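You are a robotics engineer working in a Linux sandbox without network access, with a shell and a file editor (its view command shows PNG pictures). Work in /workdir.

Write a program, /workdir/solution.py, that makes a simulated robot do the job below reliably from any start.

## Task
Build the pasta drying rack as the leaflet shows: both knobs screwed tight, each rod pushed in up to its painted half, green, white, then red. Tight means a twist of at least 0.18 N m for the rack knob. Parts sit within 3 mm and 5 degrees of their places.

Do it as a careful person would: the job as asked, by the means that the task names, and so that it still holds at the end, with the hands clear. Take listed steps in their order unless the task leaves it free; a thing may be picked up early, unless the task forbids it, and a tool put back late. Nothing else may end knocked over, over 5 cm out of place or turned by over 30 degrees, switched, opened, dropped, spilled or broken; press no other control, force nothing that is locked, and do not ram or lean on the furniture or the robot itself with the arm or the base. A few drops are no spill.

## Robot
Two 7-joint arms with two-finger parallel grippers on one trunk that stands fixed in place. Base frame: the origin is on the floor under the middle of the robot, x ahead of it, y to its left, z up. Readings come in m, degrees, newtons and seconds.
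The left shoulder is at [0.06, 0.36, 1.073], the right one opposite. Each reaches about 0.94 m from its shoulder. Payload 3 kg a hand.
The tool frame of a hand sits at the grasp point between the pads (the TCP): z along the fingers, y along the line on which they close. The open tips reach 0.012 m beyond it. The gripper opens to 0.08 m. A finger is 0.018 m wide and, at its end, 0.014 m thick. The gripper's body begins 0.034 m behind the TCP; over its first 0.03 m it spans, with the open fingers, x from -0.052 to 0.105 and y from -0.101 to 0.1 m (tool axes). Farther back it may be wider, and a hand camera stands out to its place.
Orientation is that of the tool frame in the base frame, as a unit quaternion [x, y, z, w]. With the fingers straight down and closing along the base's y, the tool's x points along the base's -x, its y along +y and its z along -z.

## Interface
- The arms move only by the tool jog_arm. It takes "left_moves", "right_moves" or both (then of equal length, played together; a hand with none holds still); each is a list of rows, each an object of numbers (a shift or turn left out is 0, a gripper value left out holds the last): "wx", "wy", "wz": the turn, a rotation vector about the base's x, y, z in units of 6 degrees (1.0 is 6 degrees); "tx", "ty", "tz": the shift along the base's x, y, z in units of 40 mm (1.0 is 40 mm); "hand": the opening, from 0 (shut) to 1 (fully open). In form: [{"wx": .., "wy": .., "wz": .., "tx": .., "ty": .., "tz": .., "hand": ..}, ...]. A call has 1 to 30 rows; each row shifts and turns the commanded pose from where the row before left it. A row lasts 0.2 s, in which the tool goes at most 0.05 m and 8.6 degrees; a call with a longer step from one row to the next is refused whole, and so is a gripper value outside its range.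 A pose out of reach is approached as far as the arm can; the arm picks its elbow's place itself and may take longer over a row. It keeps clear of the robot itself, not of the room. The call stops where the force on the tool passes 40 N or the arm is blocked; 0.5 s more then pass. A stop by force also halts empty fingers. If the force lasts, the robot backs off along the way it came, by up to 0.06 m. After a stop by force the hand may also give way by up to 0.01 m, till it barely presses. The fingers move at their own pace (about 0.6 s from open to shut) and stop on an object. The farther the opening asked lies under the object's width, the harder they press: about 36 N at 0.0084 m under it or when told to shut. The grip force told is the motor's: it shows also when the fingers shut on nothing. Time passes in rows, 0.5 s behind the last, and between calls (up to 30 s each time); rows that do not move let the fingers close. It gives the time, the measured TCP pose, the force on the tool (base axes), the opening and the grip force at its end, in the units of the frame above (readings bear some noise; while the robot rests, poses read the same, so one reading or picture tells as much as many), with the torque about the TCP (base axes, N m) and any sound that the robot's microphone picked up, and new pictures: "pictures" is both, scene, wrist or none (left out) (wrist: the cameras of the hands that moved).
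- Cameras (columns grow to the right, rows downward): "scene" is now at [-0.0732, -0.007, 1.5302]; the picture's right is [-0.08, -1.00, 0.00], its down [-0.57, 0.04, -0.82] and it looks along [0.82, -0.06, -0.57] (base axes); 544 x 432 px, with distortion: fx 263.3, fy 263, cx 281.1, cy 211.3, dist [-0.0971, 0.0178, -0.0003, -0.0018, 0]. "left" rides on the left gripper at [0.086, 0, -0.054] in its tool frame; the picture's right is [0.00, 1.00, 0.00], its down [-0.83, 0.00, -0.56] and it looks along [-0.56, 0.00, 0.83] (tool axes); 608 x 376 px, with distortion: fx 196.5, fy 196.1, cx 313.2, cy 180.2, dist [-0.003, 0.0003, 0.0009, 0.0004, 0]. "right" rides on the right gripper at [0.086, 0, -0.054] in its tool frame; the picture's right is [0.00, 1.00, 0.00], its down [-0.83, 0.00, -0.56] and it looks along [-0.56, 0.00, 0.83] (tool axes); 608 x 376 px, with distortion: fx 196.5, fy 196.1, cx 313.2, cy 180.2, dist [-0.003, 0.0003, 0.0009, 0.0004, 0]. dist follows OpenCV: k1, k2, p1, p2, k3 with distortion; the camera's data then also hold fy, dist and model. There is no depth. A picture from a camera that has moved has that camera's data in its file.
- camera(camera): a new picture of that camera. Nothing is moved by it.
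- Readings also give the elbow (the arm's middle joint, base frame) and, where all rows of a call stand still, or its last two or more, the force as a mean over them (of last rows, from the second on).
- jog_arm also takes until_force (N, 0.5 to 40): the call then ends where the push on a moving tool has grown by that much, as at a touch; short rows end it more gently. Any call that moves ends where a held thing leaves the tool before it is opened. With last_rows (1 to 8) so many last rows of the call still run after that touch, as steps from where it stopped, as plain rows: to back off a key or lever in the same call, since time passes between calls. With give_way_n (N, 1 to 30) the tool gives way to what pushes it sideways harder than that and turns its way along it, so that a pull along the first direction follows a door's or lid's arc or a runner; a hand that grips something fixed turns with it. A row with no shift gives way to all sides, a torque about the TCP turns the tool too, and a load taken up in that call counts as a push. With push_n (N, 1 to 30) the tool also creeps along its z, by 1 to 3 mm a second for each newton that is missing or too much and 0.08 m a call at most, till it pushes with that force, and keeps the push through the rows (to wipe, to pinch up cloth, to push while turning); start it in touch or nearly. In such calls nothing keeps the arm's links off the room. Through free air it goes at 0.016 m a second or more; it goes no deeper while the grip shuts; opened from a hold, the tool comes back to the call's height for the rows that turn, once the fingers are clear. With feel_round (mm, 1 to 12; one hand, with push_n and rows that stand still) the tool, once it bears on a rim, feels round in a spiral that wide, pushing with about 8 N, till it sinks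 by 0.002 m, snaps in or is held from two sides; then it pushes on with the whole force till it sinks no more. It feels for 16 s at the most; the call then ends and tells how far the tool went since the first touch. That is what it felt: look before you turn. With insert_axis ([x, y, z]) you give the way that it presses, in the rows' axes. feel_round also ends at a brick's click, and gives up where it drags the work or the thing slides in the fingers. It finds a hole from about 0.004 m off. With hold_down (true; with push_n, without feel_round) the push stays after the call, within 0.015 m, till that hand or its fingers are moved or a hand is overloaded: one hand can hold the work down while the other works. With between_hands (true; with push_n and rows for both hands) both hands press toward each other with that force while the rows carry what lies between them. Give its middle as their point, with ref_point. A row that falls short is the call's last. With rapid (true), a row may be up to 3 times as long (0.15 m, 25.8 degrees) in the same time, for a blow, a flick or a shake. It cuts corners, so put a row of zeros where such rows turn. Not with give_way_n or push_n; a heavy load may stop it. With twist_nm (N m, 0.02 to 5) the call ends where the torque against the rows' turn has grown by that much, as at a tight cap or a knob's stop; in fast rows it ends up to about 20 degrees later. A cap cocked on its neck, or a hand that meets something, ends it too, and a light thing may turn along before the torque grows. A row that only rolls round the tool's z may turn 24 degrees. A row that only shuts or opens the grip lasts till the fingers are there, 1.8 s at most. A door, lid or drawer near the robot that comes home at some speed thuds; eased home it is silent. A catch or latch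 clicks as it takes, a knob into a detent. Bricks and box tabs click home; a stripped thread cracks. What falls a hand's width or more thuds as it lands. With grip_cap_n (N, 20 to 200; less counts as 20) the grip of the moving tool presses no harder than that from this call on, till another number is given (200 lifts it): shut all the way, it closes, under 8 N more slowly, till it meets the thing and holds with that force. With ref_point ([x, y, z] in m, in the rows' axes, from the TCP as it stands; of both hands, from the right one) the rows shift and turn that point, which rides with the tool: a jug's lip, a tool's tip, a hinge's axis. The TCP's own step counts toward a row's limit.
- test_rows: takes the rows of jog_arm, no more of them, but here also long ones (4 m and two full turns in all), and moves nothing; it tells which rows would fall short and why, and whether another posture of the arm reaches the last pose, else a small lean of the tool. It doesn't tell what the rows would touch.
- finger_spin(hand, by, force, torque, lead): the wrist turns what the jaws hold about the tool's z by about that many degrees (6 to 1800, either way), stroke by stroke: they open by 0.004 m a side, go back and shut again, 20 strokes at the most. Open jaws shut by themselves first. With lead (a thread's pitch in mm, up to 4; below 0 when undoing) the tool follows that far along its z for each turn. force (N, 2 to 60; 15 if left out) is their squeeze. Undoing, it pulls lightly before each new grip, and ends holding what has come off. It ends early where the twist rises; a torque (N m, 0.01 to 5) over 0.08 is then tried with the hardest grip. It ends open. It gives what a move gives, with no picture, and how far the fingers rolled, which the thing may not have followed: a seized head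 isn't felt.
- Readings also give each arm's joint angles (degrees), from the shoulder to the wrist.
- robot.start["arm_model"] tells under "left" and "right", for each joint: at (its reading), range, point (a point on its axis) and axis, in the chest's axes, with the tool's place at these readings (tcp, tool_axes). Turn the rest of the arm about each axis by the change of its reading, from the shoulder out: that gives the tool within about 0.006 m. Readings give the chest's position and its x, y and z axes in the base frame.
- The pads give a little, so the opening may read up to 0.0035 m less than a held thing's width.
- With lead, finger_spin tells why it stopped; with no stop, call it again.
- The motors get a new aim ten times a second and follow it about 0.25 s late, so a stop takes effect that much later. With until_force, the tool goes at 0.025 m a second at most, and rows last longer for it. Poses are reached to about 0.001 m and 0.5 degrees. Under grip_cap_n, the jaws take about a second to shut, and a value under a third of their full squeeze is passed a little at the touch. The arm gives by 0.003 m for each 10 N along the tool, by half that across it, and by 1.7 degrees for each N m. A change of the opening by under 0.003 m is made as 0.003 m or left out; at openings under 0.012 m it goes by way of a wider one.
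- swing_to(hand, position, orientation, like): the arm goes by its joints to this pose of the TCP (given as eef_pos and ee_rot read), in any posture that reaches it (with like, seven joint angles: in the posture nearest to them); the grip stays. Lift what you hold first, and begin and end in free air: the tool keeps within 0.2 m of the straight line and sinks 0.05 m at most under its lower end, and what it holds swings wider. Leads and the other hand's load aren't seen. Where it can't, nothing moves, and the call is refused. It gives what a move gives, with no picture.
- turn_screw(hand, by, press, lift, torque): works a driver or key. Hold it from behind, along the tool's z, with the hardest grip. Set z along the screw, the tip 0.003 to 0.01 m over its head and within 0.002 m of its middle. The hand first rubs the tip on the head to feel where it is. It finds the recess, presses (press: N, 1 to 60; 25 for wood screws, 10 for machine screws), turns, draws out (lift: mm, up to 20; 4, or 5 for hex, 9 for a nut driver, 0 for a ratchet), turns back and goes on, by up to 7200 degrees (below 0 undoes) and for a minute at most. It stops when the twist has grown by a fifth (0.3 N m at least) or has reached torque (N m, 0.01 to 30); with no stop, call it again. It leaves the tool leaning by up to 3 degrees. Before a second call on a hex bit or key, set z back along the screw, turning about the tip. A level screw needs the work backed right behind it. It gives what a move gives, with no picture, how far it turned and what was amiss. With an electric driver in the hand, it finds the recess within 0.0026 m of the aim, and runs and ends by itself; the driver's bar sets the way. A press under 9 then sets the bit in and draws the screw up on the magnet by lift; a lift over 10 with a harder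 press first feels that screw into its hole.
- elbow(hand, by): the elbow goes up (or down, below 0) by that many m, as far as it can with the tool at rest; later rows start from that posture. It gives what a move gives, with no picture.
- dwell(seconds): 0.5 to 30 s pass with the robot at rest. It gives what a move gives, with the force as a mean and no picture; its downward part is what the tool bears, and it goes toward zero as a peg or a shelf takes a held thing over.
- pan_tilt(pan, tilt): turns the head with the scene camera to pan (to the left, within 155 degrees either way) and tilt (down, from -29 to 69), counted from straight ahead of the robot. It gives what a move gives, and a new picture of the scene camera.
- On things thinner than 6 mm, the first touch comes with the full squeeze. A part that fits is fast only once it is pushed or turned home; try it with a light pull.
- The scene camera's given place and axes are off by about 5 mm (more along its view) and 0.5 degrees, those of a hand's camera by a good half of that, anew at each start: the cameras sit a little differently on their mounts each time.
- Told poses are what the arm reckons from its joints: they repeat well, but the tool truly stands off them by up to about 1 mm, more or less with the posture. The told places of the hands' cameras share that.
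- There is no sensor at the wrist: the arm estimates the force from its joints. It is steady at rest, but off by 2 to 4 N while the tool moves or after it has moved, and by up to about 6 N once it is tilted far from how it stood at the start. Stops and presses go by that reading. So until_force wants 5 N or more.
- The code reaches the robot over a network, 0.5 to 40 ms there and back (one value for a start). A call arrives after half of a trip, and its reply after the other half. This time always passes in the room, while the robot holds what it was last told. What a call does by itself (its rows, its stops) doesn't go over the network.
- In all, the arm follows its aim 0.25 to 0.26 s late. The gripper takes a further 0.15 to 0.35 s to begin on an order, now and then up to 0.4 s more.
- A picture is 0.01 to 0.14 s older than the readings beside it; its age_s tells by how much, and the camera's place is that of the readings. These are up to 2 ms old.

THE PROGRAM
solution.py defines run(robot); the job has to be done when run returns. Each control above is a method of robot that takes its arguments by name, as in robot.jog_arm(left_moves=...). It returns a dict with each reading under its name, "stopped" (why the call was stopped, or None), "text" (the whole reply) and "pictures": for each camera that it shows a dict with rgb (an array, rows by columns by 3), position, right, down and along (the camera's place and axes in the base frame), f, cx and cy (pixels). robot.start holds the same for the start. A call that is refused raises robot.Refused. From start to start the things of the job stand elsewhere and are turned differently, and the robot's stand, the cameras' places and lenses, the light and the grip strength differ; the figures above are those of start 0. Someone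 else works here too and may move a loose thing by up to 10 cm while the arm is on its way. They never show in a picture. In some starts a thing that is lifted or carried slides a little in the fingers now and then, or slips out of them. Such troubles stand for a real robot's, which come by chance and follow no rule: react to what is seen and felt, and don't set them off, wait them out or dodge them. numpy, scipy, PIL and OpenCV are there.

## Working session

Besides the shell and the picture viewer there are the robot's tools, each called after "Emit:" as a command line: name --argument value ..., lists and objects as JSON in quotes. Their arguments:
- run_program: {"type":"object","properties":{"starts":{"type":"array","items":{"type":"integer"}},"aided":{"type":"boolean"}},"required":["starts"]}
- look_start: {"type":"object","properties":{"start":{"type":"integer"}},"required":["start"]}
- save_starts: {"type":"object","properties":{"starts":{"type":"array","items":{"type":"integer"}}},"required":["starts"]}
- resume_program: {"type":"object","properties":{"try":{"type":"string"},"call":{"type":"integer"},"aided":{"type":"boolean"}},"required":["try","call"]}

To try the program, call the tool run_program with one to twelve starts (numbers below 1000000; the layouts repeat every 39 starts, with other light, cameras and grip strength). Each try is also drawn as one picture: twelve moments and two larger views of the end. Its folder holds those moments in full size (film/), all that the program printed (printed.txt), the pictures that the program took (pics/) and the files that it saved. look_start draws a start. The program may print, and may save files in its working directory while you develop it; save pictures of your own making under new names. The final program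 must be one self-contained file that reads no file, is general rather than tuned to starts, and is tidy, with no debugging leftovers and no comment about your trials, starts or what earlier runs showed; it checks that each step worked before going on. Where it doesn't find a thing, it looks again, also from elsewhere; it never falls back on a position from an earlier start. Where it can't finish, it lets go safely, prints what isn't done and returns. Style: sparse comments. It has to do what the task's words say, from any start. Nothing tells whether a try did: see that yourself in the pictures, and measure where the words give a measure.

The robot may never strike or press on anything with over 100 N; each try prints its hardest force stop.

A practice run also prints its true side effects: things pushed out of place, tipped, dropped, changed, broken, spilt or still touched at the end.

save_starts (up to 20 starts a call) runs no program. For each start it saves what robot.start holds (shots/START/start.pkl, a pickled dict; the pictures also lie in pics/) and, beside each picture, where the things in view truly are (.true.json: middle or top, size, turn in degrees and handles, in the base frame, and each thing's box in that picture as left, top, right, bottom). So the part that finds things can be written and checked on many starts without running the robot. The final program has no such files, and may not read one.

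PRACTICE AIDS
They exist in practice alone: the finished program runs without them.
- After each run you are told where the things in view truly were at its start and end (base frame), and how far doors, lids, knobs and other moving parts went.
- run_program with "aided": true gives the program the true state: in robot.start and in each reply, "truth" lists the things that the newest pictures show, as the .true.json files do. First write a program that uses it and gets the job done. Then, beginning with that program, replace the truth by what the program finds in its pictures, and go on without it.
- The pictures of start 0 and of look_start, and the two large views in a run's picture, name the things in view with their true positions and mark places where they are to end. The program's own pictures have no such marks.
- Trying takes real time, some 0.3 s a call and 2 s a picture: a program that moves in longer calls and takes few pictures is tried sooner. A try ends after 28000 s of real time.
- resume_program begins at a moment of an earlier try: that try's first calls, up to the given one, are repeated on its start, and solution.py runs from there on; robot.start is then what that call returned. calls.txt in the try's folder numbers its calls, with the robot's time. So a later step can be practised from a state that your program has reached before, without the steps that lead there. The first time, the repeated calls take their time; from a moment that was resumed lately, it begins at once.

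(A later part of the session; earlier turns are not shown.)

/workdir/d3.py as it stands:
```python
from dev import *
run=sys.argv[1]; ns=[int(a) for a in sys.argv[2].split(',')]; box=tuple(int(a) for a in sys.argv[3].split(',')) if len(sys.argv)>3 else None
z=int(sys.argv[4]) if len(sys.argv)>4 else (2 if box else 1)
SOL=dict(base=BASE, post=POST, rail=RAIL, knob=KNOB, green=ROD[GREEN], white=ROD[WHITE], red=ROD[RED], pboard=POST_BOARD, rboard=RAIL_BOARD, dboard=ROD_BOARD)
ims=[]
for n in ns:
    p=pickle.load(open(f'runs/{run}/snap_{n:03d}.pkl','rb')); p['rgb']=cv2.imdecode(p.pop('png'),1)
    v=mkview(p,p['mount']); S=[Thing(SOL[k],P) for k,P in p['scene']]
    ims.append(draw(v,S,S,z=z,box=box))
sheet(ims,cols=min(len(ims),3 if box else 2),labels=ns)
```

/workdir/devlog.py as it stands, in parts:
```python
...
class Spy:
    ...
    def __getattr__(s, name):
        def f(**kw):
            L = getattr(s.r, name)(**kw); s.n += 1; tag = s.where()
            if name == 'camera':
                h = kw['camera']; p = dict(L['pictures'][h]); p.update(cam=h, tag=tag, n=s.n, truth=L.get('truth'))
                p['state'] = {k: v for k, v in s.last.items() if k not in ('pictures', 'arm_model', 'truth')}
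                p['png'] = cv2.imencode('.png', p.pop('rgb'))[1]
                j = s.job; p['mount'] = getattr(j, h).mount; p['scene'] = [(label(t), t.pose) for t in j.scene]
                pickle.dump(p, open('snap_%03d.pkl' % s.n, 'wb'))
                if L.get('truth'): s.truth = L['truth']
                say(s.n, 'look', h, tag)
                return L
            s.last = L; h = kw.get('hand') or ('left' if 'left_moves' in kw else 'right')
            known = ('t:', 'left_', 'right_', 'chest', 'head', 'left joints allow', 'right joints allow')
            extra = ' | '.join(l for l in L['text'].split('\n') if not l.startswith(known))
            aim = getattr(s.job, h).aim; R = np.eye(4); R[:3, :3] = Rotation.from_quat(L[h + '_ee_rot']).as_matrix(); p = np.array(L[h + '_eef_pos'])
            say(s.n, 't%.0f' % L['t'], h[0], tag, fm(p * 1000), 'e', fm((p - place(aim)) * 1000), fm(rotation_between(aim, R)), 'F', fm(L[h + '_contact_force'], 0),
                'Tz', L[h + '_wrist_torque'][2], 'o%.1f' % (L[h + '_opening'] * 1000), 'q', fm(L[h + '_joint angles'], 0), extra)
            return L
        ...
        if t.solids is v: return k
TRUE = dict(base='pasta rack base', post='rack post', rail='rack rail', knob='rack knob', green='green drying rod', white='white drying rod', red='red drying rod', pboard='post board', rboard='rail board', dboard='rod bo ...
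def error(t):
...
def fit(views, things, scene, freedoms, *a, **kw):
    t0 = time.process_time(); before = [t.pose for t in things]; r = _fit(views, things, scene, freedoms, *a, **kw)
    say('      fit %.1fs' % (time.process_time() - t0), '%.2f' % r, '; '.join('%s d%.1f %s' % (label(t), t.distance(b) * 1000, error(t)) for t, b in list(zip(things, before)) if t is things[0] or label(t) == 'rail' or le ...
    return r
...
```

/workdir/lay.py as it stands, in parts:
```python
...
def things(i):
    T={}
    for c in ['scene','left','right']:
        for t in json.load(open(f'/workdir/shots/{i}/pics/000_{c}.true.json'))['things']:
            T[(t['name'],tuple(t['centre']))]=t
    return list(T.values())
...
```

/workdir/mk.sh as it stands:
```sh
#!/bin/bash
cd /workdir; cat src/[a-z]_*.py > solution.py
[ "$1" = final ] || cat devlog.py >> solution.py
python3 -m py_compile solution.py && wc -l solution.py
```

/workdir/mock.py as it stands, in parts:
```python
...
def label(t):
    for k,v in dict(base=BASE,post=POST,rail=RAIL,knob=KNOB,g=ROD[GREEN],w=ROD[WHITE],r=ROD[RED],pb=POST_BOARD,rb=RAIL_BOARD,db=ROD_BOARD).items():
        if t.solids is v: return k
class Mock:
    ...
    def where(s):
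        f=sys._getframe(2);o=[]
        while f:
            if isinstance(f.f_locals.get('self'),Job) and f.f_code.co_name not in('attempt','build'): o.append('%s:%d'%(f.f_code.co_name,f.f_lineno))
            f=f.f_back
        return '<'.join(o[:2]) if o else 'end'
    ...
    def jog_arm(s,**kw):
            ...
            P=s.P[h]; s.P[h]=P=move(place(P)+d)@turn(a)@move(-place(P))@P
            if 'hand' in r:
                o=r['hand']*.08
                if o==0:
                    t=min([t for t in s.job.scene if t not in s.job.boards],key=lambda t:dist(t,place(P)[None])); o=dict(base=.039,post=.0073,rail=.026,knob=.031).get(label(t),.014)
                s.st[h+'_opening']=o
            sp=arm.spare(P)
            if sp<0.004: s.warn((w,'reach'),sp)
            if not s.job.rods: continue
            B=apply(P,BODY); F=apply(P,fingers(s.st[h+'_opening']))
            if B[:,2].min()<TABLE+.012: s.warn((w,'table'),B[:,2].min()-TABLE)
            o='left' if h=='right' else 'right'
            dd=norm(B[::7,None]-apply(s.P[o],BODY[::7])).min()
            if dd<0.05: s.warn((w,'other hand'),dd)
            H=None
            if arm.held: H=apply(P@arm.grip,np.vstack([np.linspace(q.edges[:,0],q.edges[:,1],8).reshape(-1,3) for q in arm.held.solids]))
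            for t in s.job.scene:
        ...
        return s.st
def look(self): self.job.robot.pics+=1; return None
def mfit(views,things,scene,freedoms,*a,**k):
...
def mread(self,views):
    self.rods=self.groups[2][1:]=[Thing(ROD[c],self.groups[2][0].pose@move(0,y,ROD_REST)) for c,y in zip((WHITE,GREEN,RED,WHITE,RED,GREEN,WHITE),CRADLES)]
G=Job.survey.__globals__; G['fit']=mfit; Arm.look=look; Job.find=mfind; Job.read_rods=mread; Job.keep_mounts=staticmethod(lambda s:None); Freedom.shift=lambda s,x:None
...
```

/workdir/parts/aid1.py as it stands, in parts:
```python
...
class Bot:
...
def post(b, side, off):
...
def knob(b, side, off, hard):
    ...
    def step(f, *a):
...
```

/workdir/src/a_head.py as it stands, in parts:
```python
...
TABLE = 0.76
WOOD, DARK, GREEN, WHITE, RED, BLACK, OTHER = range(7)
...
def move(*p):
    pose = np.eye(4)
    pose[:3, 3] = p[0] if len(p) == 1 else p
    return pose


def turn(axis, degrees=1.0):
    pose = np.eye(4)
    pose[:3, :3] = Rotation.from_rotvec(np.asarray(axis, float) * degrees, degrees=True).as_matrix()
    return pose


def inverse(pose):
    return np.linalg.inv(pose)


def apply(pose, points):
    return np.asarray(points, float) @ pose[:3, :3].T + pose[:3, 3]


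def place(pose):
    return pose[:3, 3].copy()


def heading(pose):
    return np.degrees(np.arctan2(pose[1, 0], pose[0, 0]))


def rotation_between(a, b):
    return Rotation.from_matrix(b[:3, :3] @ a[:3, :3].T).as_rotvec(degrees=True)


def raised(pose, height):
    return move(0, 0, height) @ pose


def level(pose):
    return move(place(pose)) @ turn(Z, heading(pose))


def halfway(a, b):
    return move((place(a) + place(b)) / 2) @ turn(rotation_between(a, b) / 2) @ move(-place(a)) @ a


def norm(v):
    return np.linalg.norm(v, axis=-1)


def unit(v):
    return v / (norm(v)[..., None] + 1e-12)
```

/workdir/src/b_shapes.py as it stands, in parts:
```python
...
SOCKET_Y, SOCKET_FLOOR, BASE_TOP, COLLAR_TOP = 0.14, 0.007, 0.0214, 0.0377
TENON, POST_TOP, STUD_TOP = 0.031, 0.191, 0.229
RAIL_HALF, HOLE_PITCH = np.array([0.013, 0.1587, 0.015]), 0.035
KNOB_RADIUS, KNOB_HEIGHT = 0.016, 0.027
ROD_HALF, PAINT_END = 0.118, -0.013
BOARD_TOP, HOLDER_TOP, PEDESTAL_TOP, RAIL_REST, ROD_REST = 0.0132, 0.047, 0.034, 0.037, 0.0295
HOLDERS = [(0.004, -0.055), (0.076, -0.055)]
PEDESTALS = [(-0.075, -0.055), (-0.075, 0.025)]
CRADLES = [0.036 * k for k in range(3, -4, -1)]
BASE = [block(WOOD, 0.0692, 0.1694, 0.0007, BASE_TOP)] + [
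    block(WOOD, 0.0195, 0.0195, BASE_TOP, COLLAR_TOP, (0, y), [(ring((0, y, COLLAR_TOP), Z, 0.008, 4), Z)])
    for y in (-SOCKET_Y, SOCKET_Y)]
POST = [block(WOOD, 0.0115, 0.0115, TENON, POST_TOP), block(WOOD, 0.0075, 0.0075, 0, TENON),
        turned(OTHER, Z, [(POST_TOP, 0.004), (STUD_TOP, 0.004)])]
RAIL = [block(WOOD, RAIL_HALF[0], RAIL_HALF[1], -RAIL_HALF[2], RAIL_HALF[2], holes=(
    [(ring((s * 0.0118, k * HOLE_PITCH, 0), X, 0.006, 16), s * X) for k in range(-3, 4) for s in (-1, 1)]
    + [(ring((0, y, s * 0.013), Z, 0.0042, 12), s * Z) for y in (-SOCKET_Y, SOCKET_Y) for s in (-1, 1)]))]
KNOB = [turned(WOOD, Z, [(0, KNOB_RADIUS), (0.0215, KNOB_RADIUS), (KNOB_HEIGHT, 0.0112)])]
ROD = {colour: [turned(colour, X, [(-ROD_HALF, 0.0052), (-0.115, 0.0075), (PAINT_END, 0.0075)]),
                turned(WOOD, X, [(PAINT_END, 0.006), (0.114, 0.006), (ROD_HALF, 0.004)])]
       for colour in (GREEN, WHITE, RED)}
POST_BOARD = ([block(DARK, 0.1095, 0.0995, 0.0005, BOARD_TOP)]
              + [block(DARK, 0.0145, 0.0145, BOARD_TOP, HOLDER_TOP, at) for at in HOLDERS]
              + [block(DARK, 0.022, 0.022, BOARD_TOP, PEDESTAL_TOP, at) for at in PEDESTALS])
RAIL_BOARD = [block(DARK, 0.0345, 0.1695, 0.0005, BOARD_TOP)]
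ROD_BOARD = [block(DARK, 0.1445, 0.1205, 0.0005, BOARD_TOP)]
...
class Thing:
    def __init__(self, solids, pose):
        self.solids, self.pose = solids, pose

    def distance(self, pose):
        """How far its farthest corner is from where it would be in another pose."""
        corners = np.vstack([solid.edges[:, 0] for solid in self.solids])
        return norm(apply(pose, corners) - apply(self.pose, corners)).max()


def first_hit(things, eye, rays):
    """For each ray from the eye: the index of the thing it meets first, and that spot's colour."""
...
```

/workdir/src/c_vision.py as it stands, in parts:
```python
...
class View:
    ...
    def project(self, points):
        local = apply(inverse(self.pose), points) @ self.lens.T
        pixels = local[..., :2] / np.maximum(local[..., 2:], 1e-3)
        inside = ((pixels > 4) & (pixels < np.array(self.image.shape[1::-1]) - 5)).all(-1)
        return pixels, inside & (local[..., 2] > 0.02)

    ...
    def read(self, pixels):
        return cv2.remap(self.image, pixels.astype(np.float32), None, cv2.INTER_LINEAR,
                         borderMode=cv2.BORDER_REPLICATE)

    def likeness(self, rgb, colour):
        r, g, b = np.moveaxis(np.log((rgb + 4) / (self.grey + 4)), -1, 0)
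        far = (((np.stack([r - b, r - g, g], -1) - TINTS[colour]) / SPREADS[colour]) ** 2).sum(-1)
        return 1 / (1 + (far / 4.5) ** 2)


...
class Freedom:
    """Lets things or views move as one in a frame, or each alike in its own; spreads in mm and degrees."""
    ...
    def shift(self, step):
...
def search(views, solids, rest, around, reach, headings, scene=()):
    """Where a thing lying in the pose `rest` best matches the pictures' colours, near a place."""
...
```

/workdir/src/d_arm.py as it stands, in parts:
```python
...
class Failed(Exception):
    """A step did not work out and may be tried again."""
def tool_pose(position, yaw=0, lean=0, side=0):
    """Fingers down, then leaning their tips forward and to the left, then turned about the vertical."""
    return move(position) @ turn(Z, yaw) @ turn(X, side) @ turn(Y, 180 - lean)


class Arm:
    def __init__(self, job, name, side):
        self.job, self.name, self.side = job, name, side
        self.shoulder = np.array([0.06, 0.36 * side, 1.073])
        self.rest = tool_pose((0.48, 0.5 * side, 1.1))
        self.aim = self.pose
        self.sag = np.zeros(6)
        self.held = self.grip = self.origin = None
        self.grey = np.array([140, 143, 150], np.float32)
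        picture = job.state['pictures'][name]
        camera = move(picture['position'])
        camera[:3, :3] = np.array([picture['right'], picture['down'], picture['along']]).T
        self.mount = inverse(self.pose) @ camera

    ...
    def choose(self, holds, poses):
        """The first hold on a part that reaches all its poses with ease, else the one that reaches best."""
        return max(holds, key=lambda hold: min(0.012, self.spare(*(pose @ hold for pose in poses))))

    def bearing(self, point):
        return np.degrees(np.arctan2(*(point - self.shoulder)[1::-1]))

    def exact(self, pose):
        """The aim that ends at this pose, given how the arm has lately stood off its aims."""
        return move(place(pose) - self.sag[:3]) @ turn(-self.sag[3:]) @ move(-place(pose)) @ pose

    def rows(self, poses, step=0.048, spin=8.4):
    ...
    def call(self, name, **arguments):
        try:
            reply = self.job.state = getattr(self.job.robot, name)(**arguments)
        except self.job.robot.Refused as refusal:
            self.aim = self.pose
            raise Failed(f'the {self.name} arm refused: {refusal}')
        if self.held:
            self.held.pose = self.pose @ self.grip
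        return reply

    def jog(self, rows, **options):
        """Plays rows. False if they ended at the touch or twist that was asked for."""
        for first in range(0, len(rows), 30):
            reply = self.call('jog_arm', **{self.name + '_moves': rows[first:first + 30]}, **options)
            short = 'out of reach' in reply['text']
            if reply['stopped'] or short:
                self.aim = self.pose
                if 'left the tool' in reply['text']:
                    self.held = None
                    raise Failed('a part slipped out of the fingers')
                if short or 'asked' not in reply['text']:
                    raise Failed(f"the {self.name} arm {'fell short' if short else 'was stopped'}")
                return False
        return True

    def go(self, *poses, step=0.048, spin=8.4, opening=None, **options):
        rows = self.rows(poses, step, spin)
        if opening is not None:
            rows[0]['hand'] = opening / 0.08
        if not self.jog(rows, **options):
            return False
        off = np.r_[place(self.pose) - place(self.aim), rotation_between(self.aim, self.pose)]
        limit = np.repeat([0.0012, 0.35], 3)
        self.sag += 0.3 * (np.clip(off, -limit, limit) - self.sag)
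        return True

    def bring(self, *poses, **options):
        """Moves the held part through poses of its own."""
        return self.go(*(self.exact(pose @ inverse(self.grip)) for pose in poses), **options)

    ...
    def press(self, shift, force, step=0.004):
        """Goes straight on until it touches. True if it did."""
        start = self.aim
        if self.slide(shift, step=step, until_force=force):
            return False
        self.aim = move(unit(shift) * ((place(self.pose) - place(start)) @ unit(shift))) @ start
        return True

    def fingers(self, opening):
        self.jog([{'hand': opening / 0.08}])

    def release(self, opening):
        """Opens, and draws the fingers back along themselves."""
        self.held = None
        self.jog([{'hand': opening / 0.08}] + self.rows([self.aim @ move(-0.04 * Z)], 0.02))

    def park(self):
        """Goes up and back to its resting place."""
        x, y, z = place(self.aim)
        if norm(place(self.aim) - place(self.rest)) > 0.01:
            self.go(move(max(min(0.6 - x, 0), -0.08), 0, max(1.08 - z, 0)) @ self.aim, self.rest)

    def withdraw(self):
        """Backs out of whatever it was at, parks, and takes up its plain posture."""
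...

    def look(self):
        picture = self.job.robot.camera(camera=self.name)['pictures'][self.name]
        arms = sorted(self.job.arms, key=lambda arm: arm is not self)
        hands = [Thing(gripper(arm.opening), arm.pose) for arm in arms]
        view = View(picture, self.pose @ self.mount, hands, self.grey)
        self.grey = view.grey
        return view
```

```bash
cd /workdir && mkdir -p old && cp -r src old/src_v1 && python3 - <<'E'
import re
def sub(f,a,b,n=1):
    s=open(f).read(); assert s.count(a)>=1,(f,a); open(f,'w').write(s.replace(a,b) if n==0 else s.replace(a,b,n))
A,B,C,D,J=['src/'+x+'.py' for x in 'a_head b_shapes c_vision d_arm e_job'.split()]
sub(A,'''def halfway(a, b):
    return move((place(a) + place(b)) / 2) @ turn(rotation_between(a, b) / 2) @ move(-place(a)) @ a


''','''def swung(pose, centre, degrees):
    """The pose turned about the vertical through a point."""
    return move(centre) @ turn(Z, degrees) @ move(-centre) @ pose


''')
sub(B,"KNOB_RADIUS, KNOB_HEIGHT = 0.016, 0.027\n","")
sub(B,"[(0, KNOB_RADIUS), (0.0215, KNOB_RADIUS), (KNOB_HEIGHT, 0.0112)]","[(0.0006, 0.0159), (0.0204, 0.0159), (0.024, 0.01395), (0.0262, 0.01115)]")
sub(B,"for colour in (GREEN, WHITE, RED)}","for colour in (GREEN, WHITE, RED, OTHER)}")
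sub(D,'''    def bearing(self''','''    def within_reach(self, pose):
        way = unit((self.shoulder - place(pose)) * [1, 1, 0])
        return move(1.3 * max(0.015 - self.spare(pose), 0) * way) @ pose

    def bearing(self''')
sub(D,"given how the arm has lately stood off its aims","given how the arm last stood off its aim")
sub(D,'''        if self.held:
            self.held.pose = self.pose @ self.grip
        return reply
''','''        if self.held:
            self.held.pose = self.pose @ self.grip
            if 'left the tool' in reply['text'] or self.opening < 0.003:
                self.held, self.aim = None, self.pose
                raise Failed('a part slipped out of the fingers')
        return reply
''')
sub(D,'''                if 'left the tool' in reply['text']:
                    self.held = None
                    raise Failed('a part slipped out of the fingers')
''','')
sub(D,'''        if not self.jog(rows, **options):
            return False
        off = np.r_[place(self.pose) - place(self.aim), rotation_between(self.aim, self.pose)]
        limit = np.repeat([0.0012, 0.35], 3)
        self.sag += 0.3 * (np.clip(off, -limit, limit) - self.sag)
        return True
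''','''        return self.jog(rows, **options)
''')
sub(D,'''    def look(self):
        picture''','''    def look(self):
        """Lets the arm come to rest, notes how it stands off its aim, and takes a picture."""
        self.call('dwell', seconds=0.5)
        off = np.r_[place(self.pose) - place(self.aim), rotation_between(self.aim, self.pose)]
        limit = np.repeat([0.002, 0.6], 3)
        self.sag = np.clip(off, -limit, limit)
        picture''')
E
cat > src/e_job.py <<'E'


# ---------------------------------------------------------------- the job

SEEN, FAINT = 0.5, 0.35
ROD_ORDER = [GREEN] * 2 + [WHITE] * 3 + [RED] * 2
NUDGES = [np.array([x, y, 0]) * 0.003 for x, y in ((0, 0), (0, 0), (1, 0), (-1, 0), (0, 1), (0, -1))]
THREAD_PITCH, THREAD_LENGTH, KNOB_GRIP = 0.00125, 0.0075, 0.018
RAIL_HOLD = tool_pose((0, HOLE_PITCH / 2, 0.009), 90, -35)
ROLLS = (0, 20, 40, 55)


def carry_along(group, pose):
    change = pose @ inverse(group[0].pose)
    for thing in group:
        thing.pose = change @ thing.pose


class Job:
    def __init__(self, robot):
        self.robot, self.state = robot, robot.start
        self.arms = self.left, self.right = Arm(self, 'left', 1), Arm(self, 'right', -1)
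        self.base = Thing(BASE, move(0, 0, TABLE))
        self.boards = [Thing(solids, move(0, 0, TABLE)) for solids in (POST_BOARD, ROD_BOARD, RAIL_BOARD)]
        self.posts = [Thing(POST, move(*at, TABLE + HOLDER_TOP - TENON)) for at in HOLDERS]
        self.knobs = [Thing(KNOB, move(*at, TABLE + PEDESTAL_TOP)) for at in PEDESTALS]
        self.rail = Thing(RAIL, move(0, 0, TABLE + RAIL_REST))
        self.rods = [Thing(ROD[OTHER], move(0, y, TABLE + ROD_REST)) for y in CRADLES]
        self.scene = [self.base, *self.boards, self.rail, *self.posts, *self.knobs, *self.rods]
        # A group is a thing on the table and the parts that it carries.
        self.rack = [self.base]
        self.groups = [self.rack, [self.boards[0], *self.posts, *self.knobs], [self.boards[1], *self.rods],
                       [self.boards[2], self.rail]]
        self.last_overview = None, None

    def other(self, arm):
        return self.right if arm is self.left else self.left

    def regroup(self, part, group=None):
        for other in self.groups:
            if part in other:
                other.remove(part)
        if group is not None:
            group.append(part)

    def socket(self, side):
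        return self.base.pose @ move(0, side * SOCKET_Y, SOCKET_FLOOR)

    def rail_seat(self):
        return self.base.pose @ move(0, 0, SOCKET_FLOOR + POST_TOP + RAIL_HALF[2])

    def knob_seat(self, side):
        return self.rail_seat() @ move(0, side * SOCKET_Y, RAIL_HALF[2])

    def rod_seat(self, hole):
        return self.rail_seat() @ move(0, (3 - hole) * HOLE_PITCH, 0)

    # ---- finding things

    def align(self, views, group, spreads, span=16, need=SEEN):
        """Fits a group as one piece. Keeps the result only if the pictures bear it out."""
        before = group[0].pose
        if fit(views, group, self.scene, [Freedom(group, spreads, before)], span) > need:
            return True
        carry_along(group, before)
        return False

    def find(self, views, group, around, reach):
        """Searches the table for a group that stands on its first member."""
        lead = group[0]
        before = lead.pose
        in_the_way = [self.base] if lead.solids is RAIL_BOARD else []
        for _, pose in search(views, lead.solids, move(0, 0, TABLE), around, reach, range(-30, 31, 3), in_the_way)[:3]:
            carry_along(group, pose)
            if self.align(views, group, (8, 12, 0, 0, 0, 1.5), 20):
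                return True
        carry_along(group, before)
        return False

    def survey(self):
        """Finds the kit, and from several sides of it how the hand cameras sit on their mounts."""
        left, right = self.arms
        right.go(tool_pose((0.56, -0.25, 1.1), 10), opening=0.08)
        left.go(tool_pose((0.6, 0.2, 1.1)), opening=0.08)
        shots = {arm: [arm.look()] for arm in self.arms}
        for views in shots.values():
            fit(views, [], [], [Freedom(views, (2.5, 2.5, 5, 0, 0, 0))], 12, pads=True)
        self.keep_mounts(shots)
        missing = self.groups
        for y in (None, 0.35, 0.05):
            if y is not None:
                left.go(tool_pose((0.58, y, 1.16)))
                shots[left].append(left.look())
            missing = [g for g in missing if not self.find(shots[left] + shots[right], g, (0.78, 0.1), 0.5)]
            if not missing:
                break
        else:
            raise Failed('the kit was not found')
        for arm, at, yaw, lean in ((left, (-0.16, 0.12, 0.3), -50, 12), (right, (-0.2, -0.26, 0.27), 50, 15),
                                   (right, (-0.24, -0.36, 0.24), -10, 10), (left, (-0.17, 0.03, 0.26), 45, 10)):
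            arm.go(arm.within_reach(tool_pose(place(self.base.pose) + at, yaw, lean)))
            shots[arm].append(arm.look())
        views = shots[left] + shots[right]
        self.read_rods(shots[right])
        freedoms = ([Freedom(own, (1.5, 1.5, 2, 0.25, 0.25, 0.25)) for own in shots.values()]
                    + [Freedom(group, (3, 3, 0, 0, 0, 0.5), group[0].pose) for group in self.groups]
                    + [Freedom([self.rail], (1, 2, 0, 0, 0, 0.3))]
                    + [Freedom([view], (0.3, 0.3, 0.3, 0.05, 0.05, 0.05)) for view in views])
        if fit(views, [t for t in self.scene if t not in self.knobs], self.scene, freedoms, 8, pads=True) < SEEN:
            raise Failed('the pictures of the kit do not agree')
        for own in freedoms[-len(views):]:
            own.shift(-own.used)
        self.keep_mounts(shots)
        right.park()

    @staticmethod
    def keep_mounts(shots):
        for arm, views in shots.items():
            arm.mount = inverse(views[0].hands[0].pose) @ views[0].pose

    def read_rods(self, views):
        """Tells the rods by the colour of their painted halves, and sorts them by their holes."""
        def colour_of(rod):
            paint = apply(rod.pose, np.outer(np.linspace(-0.1, -0.03, 8), X))
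            votes = dict.fromkeys(ROD_ORDER, 0)
            for view in views:
                pixels, inside = view.project(paint)
                inside &= first_hit(view.hands, place(view.pose), paint - place(view.pose))[0] < 0
                for colour in votes:
                    votes[colour] += view.likeness(view.read(pixels[None])[0][inside], colour).sum()
            return max(votes, key=votes.get)
        self.align(views, self.groups[2], (4, 4, 0, 0, 0, 1))
        colours = {rod: colour_of(rod) for rod in self.rods}
        self.rods.sort(key=lambda rod: (ROD_ORDER.index(colours[rod]), -rod.pose[1, 3]))
        if [colours[rod] for rod in self.rods] != ROD_ORDER:
            raise Failed('the colours of the rods are not clear')
        for rod in self.rods:
            rod.solids = ROD[colours[rod]]

    def overview(self):
        """Looks at the rack and the parts on its left from above."""
        if self.last_overview[0] is not self.state:
            self.right.park()
            self.left.go(self.left.within_reach(tool_pose(place(self.base.pose) + (-0.19, 0.12, 0.32), 0, 24)))
            views = [self.left.look()]
            self.last_overview = self.state, views
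            self.see_rack(views)
        return self.last_overview[1]

    def see_rack(self, views):
        if not (self.align(views, self.rack, (3, 3, 0, 0, 0, 0.5)) or self.align(views, self.rack, (12, 12, 0, 0, 0, 4), 28)
                or self.find(views, self.rack, place(self.base.pose), 0.14)):
            raise Failed('the rack is not to be seen')

    def locate(self, views, part):
        """Makes sure of where a part lies before going for it."""
        for group in self.groups:
            if part in group and (self.align(views, group, (4, 4, 0, 0, 0, 1.5))
                                  or self.find(views, group, place(group[0].pose), 0.14)):
                return
        part.pose = part.pose if part.home is None else part.home
        if not self.align(views, [part], (6, 6, 0, 0, 0, 3), 24):
            raise Failed('a part is not to be seen')

    # ---- handling parts

    def pick(self, arm, part, hold, opening, width, spreads, above, need=SEEN):
        """Comes down on a part, looking once more just before, and grips it."""
        for _ in range(3):
            before = part.pose
            arm.go(part.pose @ move(above) @ hold, opening=opening)
            if not self.align([arm.look()], [part], spreads, 24, need):
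                raise Failed('a part is not where it was')
            if part.distance(before) < 0.005:
                break
        arm.go(arm.exact(part.pose @ move(above / 2) @ hold), arm.exact(part.pose @ hold), step=0.0125)
        arm.fingers(0)
        if abs(arm.opening - width) > 0.003:
            raise Failed('the grip missed')
        off = inverse(part.pose @ hold) @ arm.pose
        arm.grip = inverse(hold @ move(off[0, 3], 0, off[2, 3]) @ turn(Y, rotation_between(np.eye(4), off)[1]))
        arm.held, part.home = part, part.pose
        self.regroup(part)

    def see_grip(self, arm, views):
        """Measures how the part has slid and turned between the pads, by a little or by a lot."""
        part, start, tries = arm.held, arm.held.pose, []
        for slide, tilt, span in ((3, 1, 12), (6, 4, 24), (14, 8, 44)):
            part.pose = start
            share = fit(views, [part], self.scene, [Freedom([part], (slide, 0.3, slide, 0.1, tilt, 0.1), arm.pose)], span)
            tries.append((share - 0.002 * span, part.pose))
            if share > 0.92:
                break
        share, part.pose = max(tries, key=lambda tried: tried[0])
        if share < FAINT:
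            raise Failed('the held part cannot be made out')
        arm.grip = inverse(arm.pose) @ part.pose

    def gauge(self, arm):
        """Measures the held part against the rack, from the holding hand and from the other one."""
        views, part = [arm.look(), self.other(arm).look()], arm.held
        self.see_rack(views)
        self.see_grip(arm, views)
        fit(views, self.rack + [part], self.scene,
            [Freedom(self.rack, (1, 1, 0, 0, 0, 0.3), self.base.pose), Freedom([part], (1.5, 0.3, 1.5, 0.1, 0.7, 0.1), arm.pose),
             Freedom(views[1:], (1.5, 1.5, 1.5, 0.15, 0.15, 0.15))], 8)
        arm.grip = inverse(arm.pose) @ part.pose

    def line_up(self, arm, where):
        """Holds the part at a place by the rack, and corrects until it is seen to be there."""
        for _ in range(3):
            arm.bring(where())
            self.gauge(arm)
            if arm.held.distance(where()) < 0.005:
                return

    def put_down(self, arm, seat, rim, stand_off):
        """Lowers the held part into its seat, trying about it if it lands on the rim."""
        part = arm.held
        for nudge in NUDGES:
            self.line_up(arm, lambda: move(stand_off) @ seat())
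            arm.bring(move(0, 0, stand_off[2]) @ seat(), move(nudge + (rim + 0.01) * Z) @ seat(), step=0.012)
            start = arm.aim
            for force in (6, 9):
                arm.press((seat()[2, 3] - part.pose[2, 3] - 0.005) * Z, force)
                left_over = part.pose[2, 3] - seat()[2, 3]
                if left_over < 0.003:
                    return
                if left_over > rim - 0.006:
                    break
            arm.go(start, step=0.015)
        raise Failed('a part does not go in')

    def confirm(self, views, part, seat, spreads):
        """Checks that a part sits at its place, and from then on counts it to the rack."""
        part.pose = seat
        if not self.align(views, [part], spreads) or part.distance(seat) > 0.004:
            raise Failed('a part does not sit at its place')
        part.pose = seat
        self.regroup(part, self.rack)

    def lay_back(self, arm):
        """Sets the held part down where it was taken from."""
        home = arm.held.home
        self.other(arm).park()
        arm.go(arm.within_reach(move(-0.1, 0, 0.2) @ home @ inverse(arm.grip)))
        arm.bring(raised(home, 0.05))
        arm.press(-0.053 * Z, 6)
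        arm.release(min(arm.opening + 0.009, 0.08))

    # ---- base, posts and rail

    def draw_base_near(self):
        """Draws the base by its collar toward the robot until the rail can be set on it."""
        arm = self.left
        lacking = lambda: 0.004 - arm.spare(raised(self.rail_seat(), 0.046) @ RAIL_HOLD)
        hold = tool_pose((0, SOCKET_Y, COLLAR_TOP + 0.001), -180, -15)
        if lacking() < 0.003:
            return
        way = [tool_pose(place(self.base.pose) + at, yaw, lean)
               for at, yaw, lean in (((-0.2, 0.06, 0.32), -60, 0), ((-0.14, 0.06, 0.3), -180, -15))]
        arm.go(*way, opening=0.056)
        for _ in range(3):
            arm.go(self.base.pose @ move(-0.02, -0.02, 0.1) @ hold)
            self.see_rack([arm.look()])
            if lacking() < 0.003:
                break
            arm.go(*(arm.exact(raised(self.base.pose @ hold, z)) for z in (0.03, 0)), step=0.02)
            arm.fingers(0)
            if abs(arm.opening - 0.039) > 0.004:
                raise Failed('the grip missed the collar')
            self.base.pose = move(place(self.base.pose) - 1.05 * lacking() * X)
            arm.go(arm.exact(self.base.pose @ hold), step=0.004, spin=1)
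            arm.fingers(0.056)
            arm.slide(0.03 * Z)
        arm.go(*way[::-1])
        if lacking() > 0.004:
            raise Failed('the base stays out of reach')

    def set_post(self, post, side):
        arm, eye = self.arms
        seat = lambda: self.socket(side)
        if not arm.held:
            self.locate(self.overview(), post)
            holds = [tool_pose((0, 0, POST_TOP + 0.017), yaw, lean) for yaw, lean in ((-15, 15), (-20, 22), (-30, 29), (-38, 36))]
            hold = arm.choose(holds, [post.pose, raised(post.pose, 0.075), seat(), raised(seat(), 0.06)])
            arm.go(move(-0.06, 0, 0.08) @ post.pose @ hold, opening=0.04)
            self.pick(arm, post, hold, 0.04, 0.0073, (4, 4, 0, 0, 0, 0.2), 0.05 * Z)
            arm.slide(0.075 * Z, step=0.015)
            self.see_grip(arm, [arm.look()])
            arm.bring(move(-0.03, -0.07, seat()[2, 3] + 0.075 - post.pose[2, 3]) @ level(post.pose))
        stand_off = np.array([-0.004 * max(np.degrees(np.arccos(-arm.grip[2, 2])) - 15, 0), 0, 0.06])
        arm.bring(move(stand_off + 0.015 * Z) @ seat())
        eye.go(eye.within_reach(seat() @ tool_pose((-0.13, -0.18, 0.24), 55, 30)))
        self.put_down(arm, seat, TENON, stand_off)
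        arm.release(0.04)
        arm.slide(0.03 * Z - 0.03 * X)
        self.confirm(self.overview(), post, seat(), (1, 1, 8, 0.3, 0.3, 1))

    def set_rail(self):
        arm, eye, rail = self.left, self.right, self.rail
        if not arm.held:
            self.locate(self.overview(), rail)
            arm.go(tool_pose(place(rail.pose) + 0.24 * Z - 0.03 * X, 45), rail.pose @ tool_pose(0.15 * Z, 90), opening=0.048)
            self.pick(arm, rail, RAIL_HOLD, 0.048, 0.026, (3, 4, 0, 0, 0, 1), 0.08 * Z)
            arm.slide(0.05 * Z, step=0.0125)
            self.see_grip(arm, [arm.look()])
        arm.bring(move(-0.14, 0, 0.065) @ self.rail_seat(), move(-0.03, 0, 0.06) @ self.rail_seat())
        eye.go(eye.within_reach(self.base.pose @ tool_pose((-0.15, -0.26, 0.32), 45, 40)))
        self.put_down(arm, self.rail_seat, 0.034, 0.046 * Z)
        arm.release(0.048)
        arm.go(move(-0.015, 0, 0.03) @ arm.aim, self.rail_seat() @ tool_pose((-0.15, 0.11, 0.1), 45))
        self.confirm(self.overview(), rail, self.rail_seat(), (1, 1, 8, 1.5, 0.3, 0.3))

    # ---- knobs

    def start_knob(self, knob, side):
        """Sets a knob on its stud and gives it the first turn."""
        arm = self.left
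        seat = lambda yaw=0: raised(self.knob_seat(side), THREAD_LENGTH) @ turn(Z, yaw)
        ahead = arm.bearing(place(seat())) - heading(seat())
        if not arm.held:
            self.locate(self.overview(), knob)
            holds = [tool_pose(KNOB_GRIP * Z, 0, lean) for lean in (0, 12, 22, 30, 36, 40)]
            hold = arm.choose(holds, [raised(seat(ahead + yaw), 0.015) for yaw in (-20, 20)])
            knob.pose = move(place(knob.pose)) @ turn(Z, -1.5 * np.degrees(np.arccos(-hold[2, 2])))
            arm.go(move(-0.02, 0.02, 0.18) @ knob.pose @ hold, opening=0.056)
            self.pick(arm, knob, hold, 0.056, 0.031, (4, 4, 0, 0, 0, 0), 0.05 * Z)
            arm.slide(0.04 * Z, step=0.01)
            arm.slide(0.2 * Z)
        arm.bring(move(-0.06, 0, 0.035) @ seat(ahead))
        for _ in range(3):
            arm.bring(raised(seat(ahead + 20), 0.015))
            views = [arm.look()]
            self.see_grip(arm, views)
            self.see_rack(views)
            if knob.distance(raised(seat(ahead + 20), 0.015)) < 0.004:
                break
        arm.bring(raised(seat(ahead + 20), 0.008), step=0.004)
        arm.press(-0.013 * Z, 5, 0.002)
        arm.go(*(swung(arm.aim, place(knob.pose), -yaw) for yaw in (20, 40)))
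        arm.release(0.048)
        knob.pose = seat()
        self.regroup(knob, self.rack)

    def sweep(self, arm, side):
        """The widest swing of a hand about a stud: its size, the lean and the yaw it begins at."""
        centre = apply(self.knob_seat(side), (KNOB_GRIP + THREAD_LENGTH) * Z)
        sweeps = [(0, 0, 0)]
        for lean in (0, 15, 25, 35, 45):
            yaws = [yaw for yaw in arm.bearing(centre) + arm.side * np.arange(-80 if lean else -170, 81, 2)
                    if arm.spare(tool_pose(centre, yaw, lean)) > 0.007
                    and (lean <= 25 or side * (yaw - heading(self.base.pose)) < 55)]
            if yaws:
                sweeps.append((np.ptp(yaws), lean, max(yaws)))
        return max(sweeps, key=lambda sweep: sweep[0] - sweep[1])

    def knob_gap(self, arm, knob, side):
        """Looks how far a knob stands above the rail."""
        at = place(self.knob_seat(side))
        arm.go(move(at) @ turn(Z, arm.bearing(at)) @ tool_pose((-0.07, 0, 0.075), 0, 25), opening=0.048)
        views = [arm.look()]
        self.regroup(knob)
        self.see_rack(views)
        knob.pose = raised(self.knob_seat(side), THREAD_LENGTH / 2)
        if not self.align(views, [knob], (0.3, 0.3, 4, 0, 0, 0)):
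            raise Failed('a knob is not on its stud')
        self.regroup(knob, self.rack)
        return knob.pose[2, 3] - self.knob_seat(side)[2, 3]

    def set_knob(self, knob, side):
        if knob not in self.rack:
            self.start_knob(knob, side)
        arm = max(self.arms, key=lambda arm: self.sweep(arm, side)[0] + 20 * arm.side)
        self.other(arm).park()
        gap = self.knob_gap(arm, knob, side)
        size, lean, first = self.sweep(arm, side)
        turned = stops = 0

        def at(yaw):
            height = max(gap - THREAD_PITCH * (turned // 360), 0)
            return tool_pose(apply(self.knob_seat(side), (KNOB_GRIP + height) * Z) - arm.sag[:3], yaw, lean)

        def stroke(size, spin, twist):
            """Turns the knob, then opens and swings back. Gives how far it got."""
            arm.fingers(0)
            if abs(arm.opening - 0.031) > 0.003:
                raise Failed('the grip missed the knob')
            half, whole = (swung(arm.aim, place(arm.aim), -yaw) for yaw in (size / 2, size))
            if not arm.jog(arm.rows([half, whole], spin=spin), twist_nm=twist):
                size = size / 2 - rotation_between(half, arm.pose)[2]
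            back = arm.rows([move(place(at(0)) - place(arm.aim)) @ arm.aim, at(first - size / 2), at(first)], spin=20)
            arm.jog([{'hand': 0.6}] + back, rapid=True)
            return size
        arm.go(at(first - size / 2) @ move(-0.04 * Z), at(first - size / 2), at(first), step=0.02)
        while stops < 2 and turned < 360 * (gap + 0.002) / THREAD_PITCH:
            got = stroke(size, 8.4, 0.3)
            turned += got
            stops = 0 if got == size else stops + 1 if got < 30 else 1
        for _ in range(2):
            stroke(16, 2, 0.45)
        arm.go(at(first - size / 2), at(first - size / 2) @ move(-0.04 * Z))
        if self.knob_gap(arm, knob, side) > 0.0015:
            raise Failed('a knob is not down yet')
        knob.pose = self.knob_seat(side)

    # ---- rods

    def plan_rod(self, rod, hole):
        """The arm, its hold and its roll about the rod at the board that reach both board and hole best."""
        def merit(plan):
            arm, hold, before, after = plan
            spare = arm.spare(level(rod.pose) @ turn(X, before) @ hold, self.rod_seat(hole) @ turn(X, after) @ hold)
            return min(spare, 0.02) - 0.003 * (arm is self.left) + 0.05 * hold[0, 3] - 0.00005 * after + 0.001 * before
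        rolls = [(self.right, 0, roll) for roll in ROLLS] + [(self.left, roll, 0) for roll in (0, -6)]
        return max(((arm, tool_pose((PAINT_END - back, 0, 0.0035), 0, 20), before, after)
                    for arm, before, after in rolls for back in (0.055, 0.07, 0.088)), key=merit)[:3]

    def fetch_rod(self, rod, hole):
        arm, hold, roll = self.plan_rod(rod, hole)
        self.other(arm).park()
        rod.pose = level(rod.pose if rod.home is None else rod.home) @ turn(X, roll)
        x = self.base.pose[0, 3]
        grip = rod.pose @ hold
        arm.go(move(x - 0.22 - arm.aim[0, 3], 0, 1.04 - arm.aim[2, 3]) @ arm.aim,
               move(x - 0.22 - grip[0, 3], 0, 0.16) @ grip, opening=0.023)
        self.locate([arm.look()], rod)
        self.pick(arm, rod, hold, 0.023, 0.014, (4, 3, 0, 0, 0, 1), 0.07 * Z, FAINT)
        arm.slide(0.04 * Z, step=0.012)
        self.see_grip(arm, [arm.look()])
        arm.bring(move(min(x - 0.19 - rod.pose[0, 3], 0), 0, 0.11) @ rod.pose)
        return arm

    def enter_rod(self, arm, hole):
        """Brings the held rod to its hole and pushes it in."""
        rod, eye = arm.held, self.other(arm)
        rolled = lambda roll: self.rod_seat(hole) @ turn(X, roll)
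        roll = max(ROLLS, key=lambda roll: min(arm.spare(rolled(roll) @ inverse(arm.grip)), 0.02) - 0.00005 * roll)
        seat = lambda back: rolled(roll) @ move(-back, 0, 0)
        clear = ROD_HALF + RAIL_HALF[0] + 0.01
        arm.bring(raised(seat(clear + 0.04), 0.045))
        eye.go(eye.within_reach(self.rod_seat(hole) @ tool_pose((-0.11, 0.2 * eye.side, 0.17), -65 * eye.side, 30)))
        for nudge in NUDGES:
            self.line_up(arm, lambda: seat(clear + 0.005))
            aside = move(self.base.pose[:3, :3] @ np.roll(nudge, 1))
            arm.bring(aside @ seat(clear - 0.004), aside @ seat(clear - 0.023), step=0.005)
            views, base, before = [arm.look()], self.base.pose, self.rod_seat(hole)
            seen = self.align(views, self.rack, (5, 2, 0, 0.1, 2, 2), 24)
            pushed = norm(place(self.rod_seat(hole)) - place(before))
            carry_along(self.rack, base)
            if seen and pushed < 0.004:
                self.gauge(arm)
                tip = apply(inverse(self.rod_seat(hole)) @ rod.pose, ROD_HALF * X)
                if tip[0] > -0.007 and norm(tip[1:]) < 0.005:
                    break
            arm.slide(-0.025 * rod.pose[:3, 0], step=0.01)
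        else:
            raise Failed('a rod does not go in')
        arm.bring(seat(0.012), step=0.015)
        arm.bring(seat(-0.002), step=0.004)
        arm.release(0.02)
        self.regroup(rod, self.rack)

    def rod_gap(self, arm, hole):
        """Looks how far a rod's painted half stands off the rail."""
        rod = self.rods[hole]
        arm.go(arm.within_reach(self.rod_seat(hole) @ tool_pose((-0.135, 0, 0.085), 0, 20)))
        views = [arm.look()]
        self.regroup(rod)
        self.see_rack(views)
        rod.pose = self.rod_seat(hole) @ turn(Y, -2)
        if not any(self.align(views, [rod], (spread, 0.3, 0.3, 0, 0.2, 0.5), span, FAINT) for spread, span in ((3, 12), (25, 40))):
            raise Failed('a rod is not in its hole')
        self.regroup(rod, self.rack)
        return -(inverse(self.rod_seat(hole)) @ rod.pose)[0, 3]

    def set_rod(self, hole):
        rod = self.rods[hole]
        end = lambda back: self.rod_seat(hole) @ tool_pose((-ROD_HALF - 0.0125 - back, 0, 0), 0, 20)
        arm = next((arm for arm in self.arms if arm.held), None)
        if rod not in self.rack:
            arm = arm or self.fetch_rod(rod, hole)
            self.enter_rod(arm, hole)
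        arm = arm or max(self.arms, key=lambda arm: arm.spare(end(0)))
        self.other(arm).park()
        gap = self.rod_gap(arm, hole)
        if gap > 0.0018:
            arm = arm if arm.spare(end(0)) > 0.005 else self.left
            self.other(arm).park()
            arm.go(raised(end(gap + 0.02), 0.08), end(gap + 0.02), opening=0)
            arm.go(arm.exact(end(-0.002)), step=0.005)
            arm.slide(-0.03 * X)
            if self.rod_gap(arm, hole) > 0.0028:
                raise Failed('a rod stands off the rail')

    # ---- the whole

    def attempt(self, step, *arguments):
        for again in range(4):
            try:
                for arm in self.arms if again else ():
                    arm.withdraw()
                step(*arguments)
                return True
            except Failed as trouble:
                print('Trouble:', trouble)
        return False

    def build(self):
        steps = [('finding the kit', self.survey), ('drawing the base near', self.draw_base_near),
                 ('right post', self.set_post, self.posts[0], -1), ('left post', self.set_post, self.posts[1], 1),
                 ('rail', self.set_rail),
                 ('right knob', self.set_knob, self.knobs[1], -1), ('left knob', self.set_knob, self.knobs[0], 1)]
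        steps += [(f'rod {hole + 1}', self.set_rod, hole) for hole in range(7)]
        while steps and self.attempt(*steps[0][1:]):
            steps.pop(0)
        for arm in self.arms:
            with contextlib.suppress(Failed):
                if steps:
                    arm.withdraw()
                if arm.held:
                    self.lay_back(arm)
                arm.park()
        print('Not done: ' + ', '.join(step[0] for step in steps) if steps else 'The rack is built.')
E
python3 - <<'E'
def sub(f,a,b,n=1):
    s=open(f).read(); assert s.count(a)>=1,(f,a); open(f,'w').write(s.replace(a,b) if n==0 else s.replace(a,b,n))
sub('/workdir/src/b_shapes.py',"self.solids, self.pose = solids, pose\n","self.solids, self.pose, self.home = solids, pose, None\n")
sub('/workdir/src/d_arm.py',"self.held = self.grip = self.origin = None","self.held = self.grip = None")
sub('/workdir/mock.py','''    self.rods=self.groups[2][1:]=[Thing(ROD[c],self.groups[2][0].pose@move(0,y,ROD_REST)) for c,y in zip((WHITE,GREEN,RED,WHITE,RED,GREEN,WHITE),CRADLES)]''',
'''    for r,c in zip(self.rods,(WHITE,GREEN,RED,WHITE,RED,GREEN,WHITE)): r.solids=ROD[c]
    self.rods.sort(key=lambda rod: (ROD_ORDER.index(rod.solids[0].colour), -rod.pose[1, 3]))''')
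sub('/workdir/mock.py',"if not s.job.rods: continue","if s.job.rods[0].solids is ROD[OTHER]: continue")
sub('/workdir/mock.py',"self.job.robot.pics+=1; return None","self.job.robot.pics+=1; self.job.robot.t+=1; return None")
sub('/workdir/devlog.py',"red=ROD[RED], pboard","red=ROD[RED], rod=ROD[OTHER], pboard")
sub('/workdir/devlog.py',"red='red drying rod', ","red='red drying rod', rod='white drying rod', ")
sub('/workdir/devlog.py',"            s.last = L; h =","            s.last = L\n            if name == 'dwell': return L\n            h =")
sub('/workdir/devlog.py',"if t is things[0] or label(t) == 'rail' or","if t is things[0] or any(t is a.held for a in SPY.job.arms) or")
sub('/workdir/d3.py',"red=ROD[RED], ","red=ROD[RED], rod=ROD[OTHER], ")
E
./mk.sh && time python3 mock.py 0 2 3 7 9 13 16 23 25 28 34 38
```

```text
1166 solution.py
The rack is built.
0: 816s 317c 94p; The rack is built.
2: 784s 294c 94p; The rack is built.
3: 827s 327c 94p; The rack is built.
7: 849s 329c 96p; The rack is built.
9: 861s 335c 96p; The rack is built.
13: 805s 306c 94p; The rack is built.
16: 897s 372c 96p; The rack is built.
23: 923s 384c 96p; The rack is built.
25: 923s 384c 96p; The rack is built.
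28: 903s 374c 96p; The rack is built.
34: 923s 384c 96p; The rack is built.
38: 922s 384c 96p; 
draw_base_near:845 finger base 2 [(0, 7), (0, 9)]
enter_rod:1018<set_rod:1055 held g rail 12 [(-13, 0), (-13, 2), (-13, 3)]
enter_rod:1018<set_rod:1055 held r rail 12 [(-13, 0), (-13, 2), (-13, 3)]
enter_rod:1018<set_rod:1055 held w rail 12 [(-13, 0), (-13, 2), (-13, 3)]
enter_rod:1031<set_rod:1055 held g rail 12 [(-12, 0), (-12, 2), (-12, 3)]
enter_rod:1031<set_rod:1055 held r rail 12 [(-12, 0), (-12, 2), (-12, 3)]
enter_rod:1031<set_rod:1055 held w rail 12 [(-12, 0), (-12, 2), (-12, 3)]
enter_rod:1032<set_rod:1055 held g rail 12 [(-13, 0), (-13, 2), (-13, 3)]
enter_rod:1032<set_rod:1055 held r rail 12 [(-13, 0), (-13, 2), (-13, 3)]
enter_rod:1032<set_rod:1055 held w rail 12 [(-13, 0), (-13, 2), (-13, 3)]
enter_rod:1033<set_rod:1055 finger g 2 [(1, 3), (1, 9)]
enter_rod:1033<set_rod:1055 finger r 1 [(1, 2)]
enter_rod:1033<set_rod:1055 finger w 9 [(1, 2), (1, 3), (1, 13)]
pick:743<set_rail:877 body post 8 [(5, 7), (5, 9), (5, 16)]
pick:748<set_rail:877 body post 8 [(5, 7), (5, 9), (5, 16)]
pick:748<set_rail:877 body rail 12 [(-8, 0), (-8, 2), (-8, 3)]
pick:748<start_knob:900 body pb 2 [(8, 0), (8, 7)]
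pick:748<start_knob:900 table 2 [(11, 0), (11, 7)]
pick:749<set_rail:877 body post 8 [(5, 7), (5, 9), (5, 16)]
pick:749<set_rail:877 body rail 12 [(-8, 0), (-8, 2), (-8, 3)]
pick:749<start_knob:900 body pb 2 [(8, 0), (8, 7)]
pick:749<start_knob:900 table 2 [(11, 0), (11, 7)]
put_down:797<set_post:867 held post base 12 [(-10, 0), (-10, 2), (-10, 3)]
put_down:797<set_rail:882 held rail post 12 [(0, 0), (0, 2), (0, 3)]
set_knob:969 body rail 3 [(4, 2), (4, 3), (4, 13)]
set_post:861 held post pb 12 [(-7, 0), (-7, 2), (-7, 3)]
set_rail:878 body post 8 [(5, 7), (5, 9), (5, 16)]
set_rail:880 body post 6 [(5, 7), (5, 9), (5, 23)]
set_rail:883 body rail 12 [(-8, 0), (-8, 2), (-8, 3)]
real	1m14.847s
user	1m14.485s
sys	0m0.307s
```

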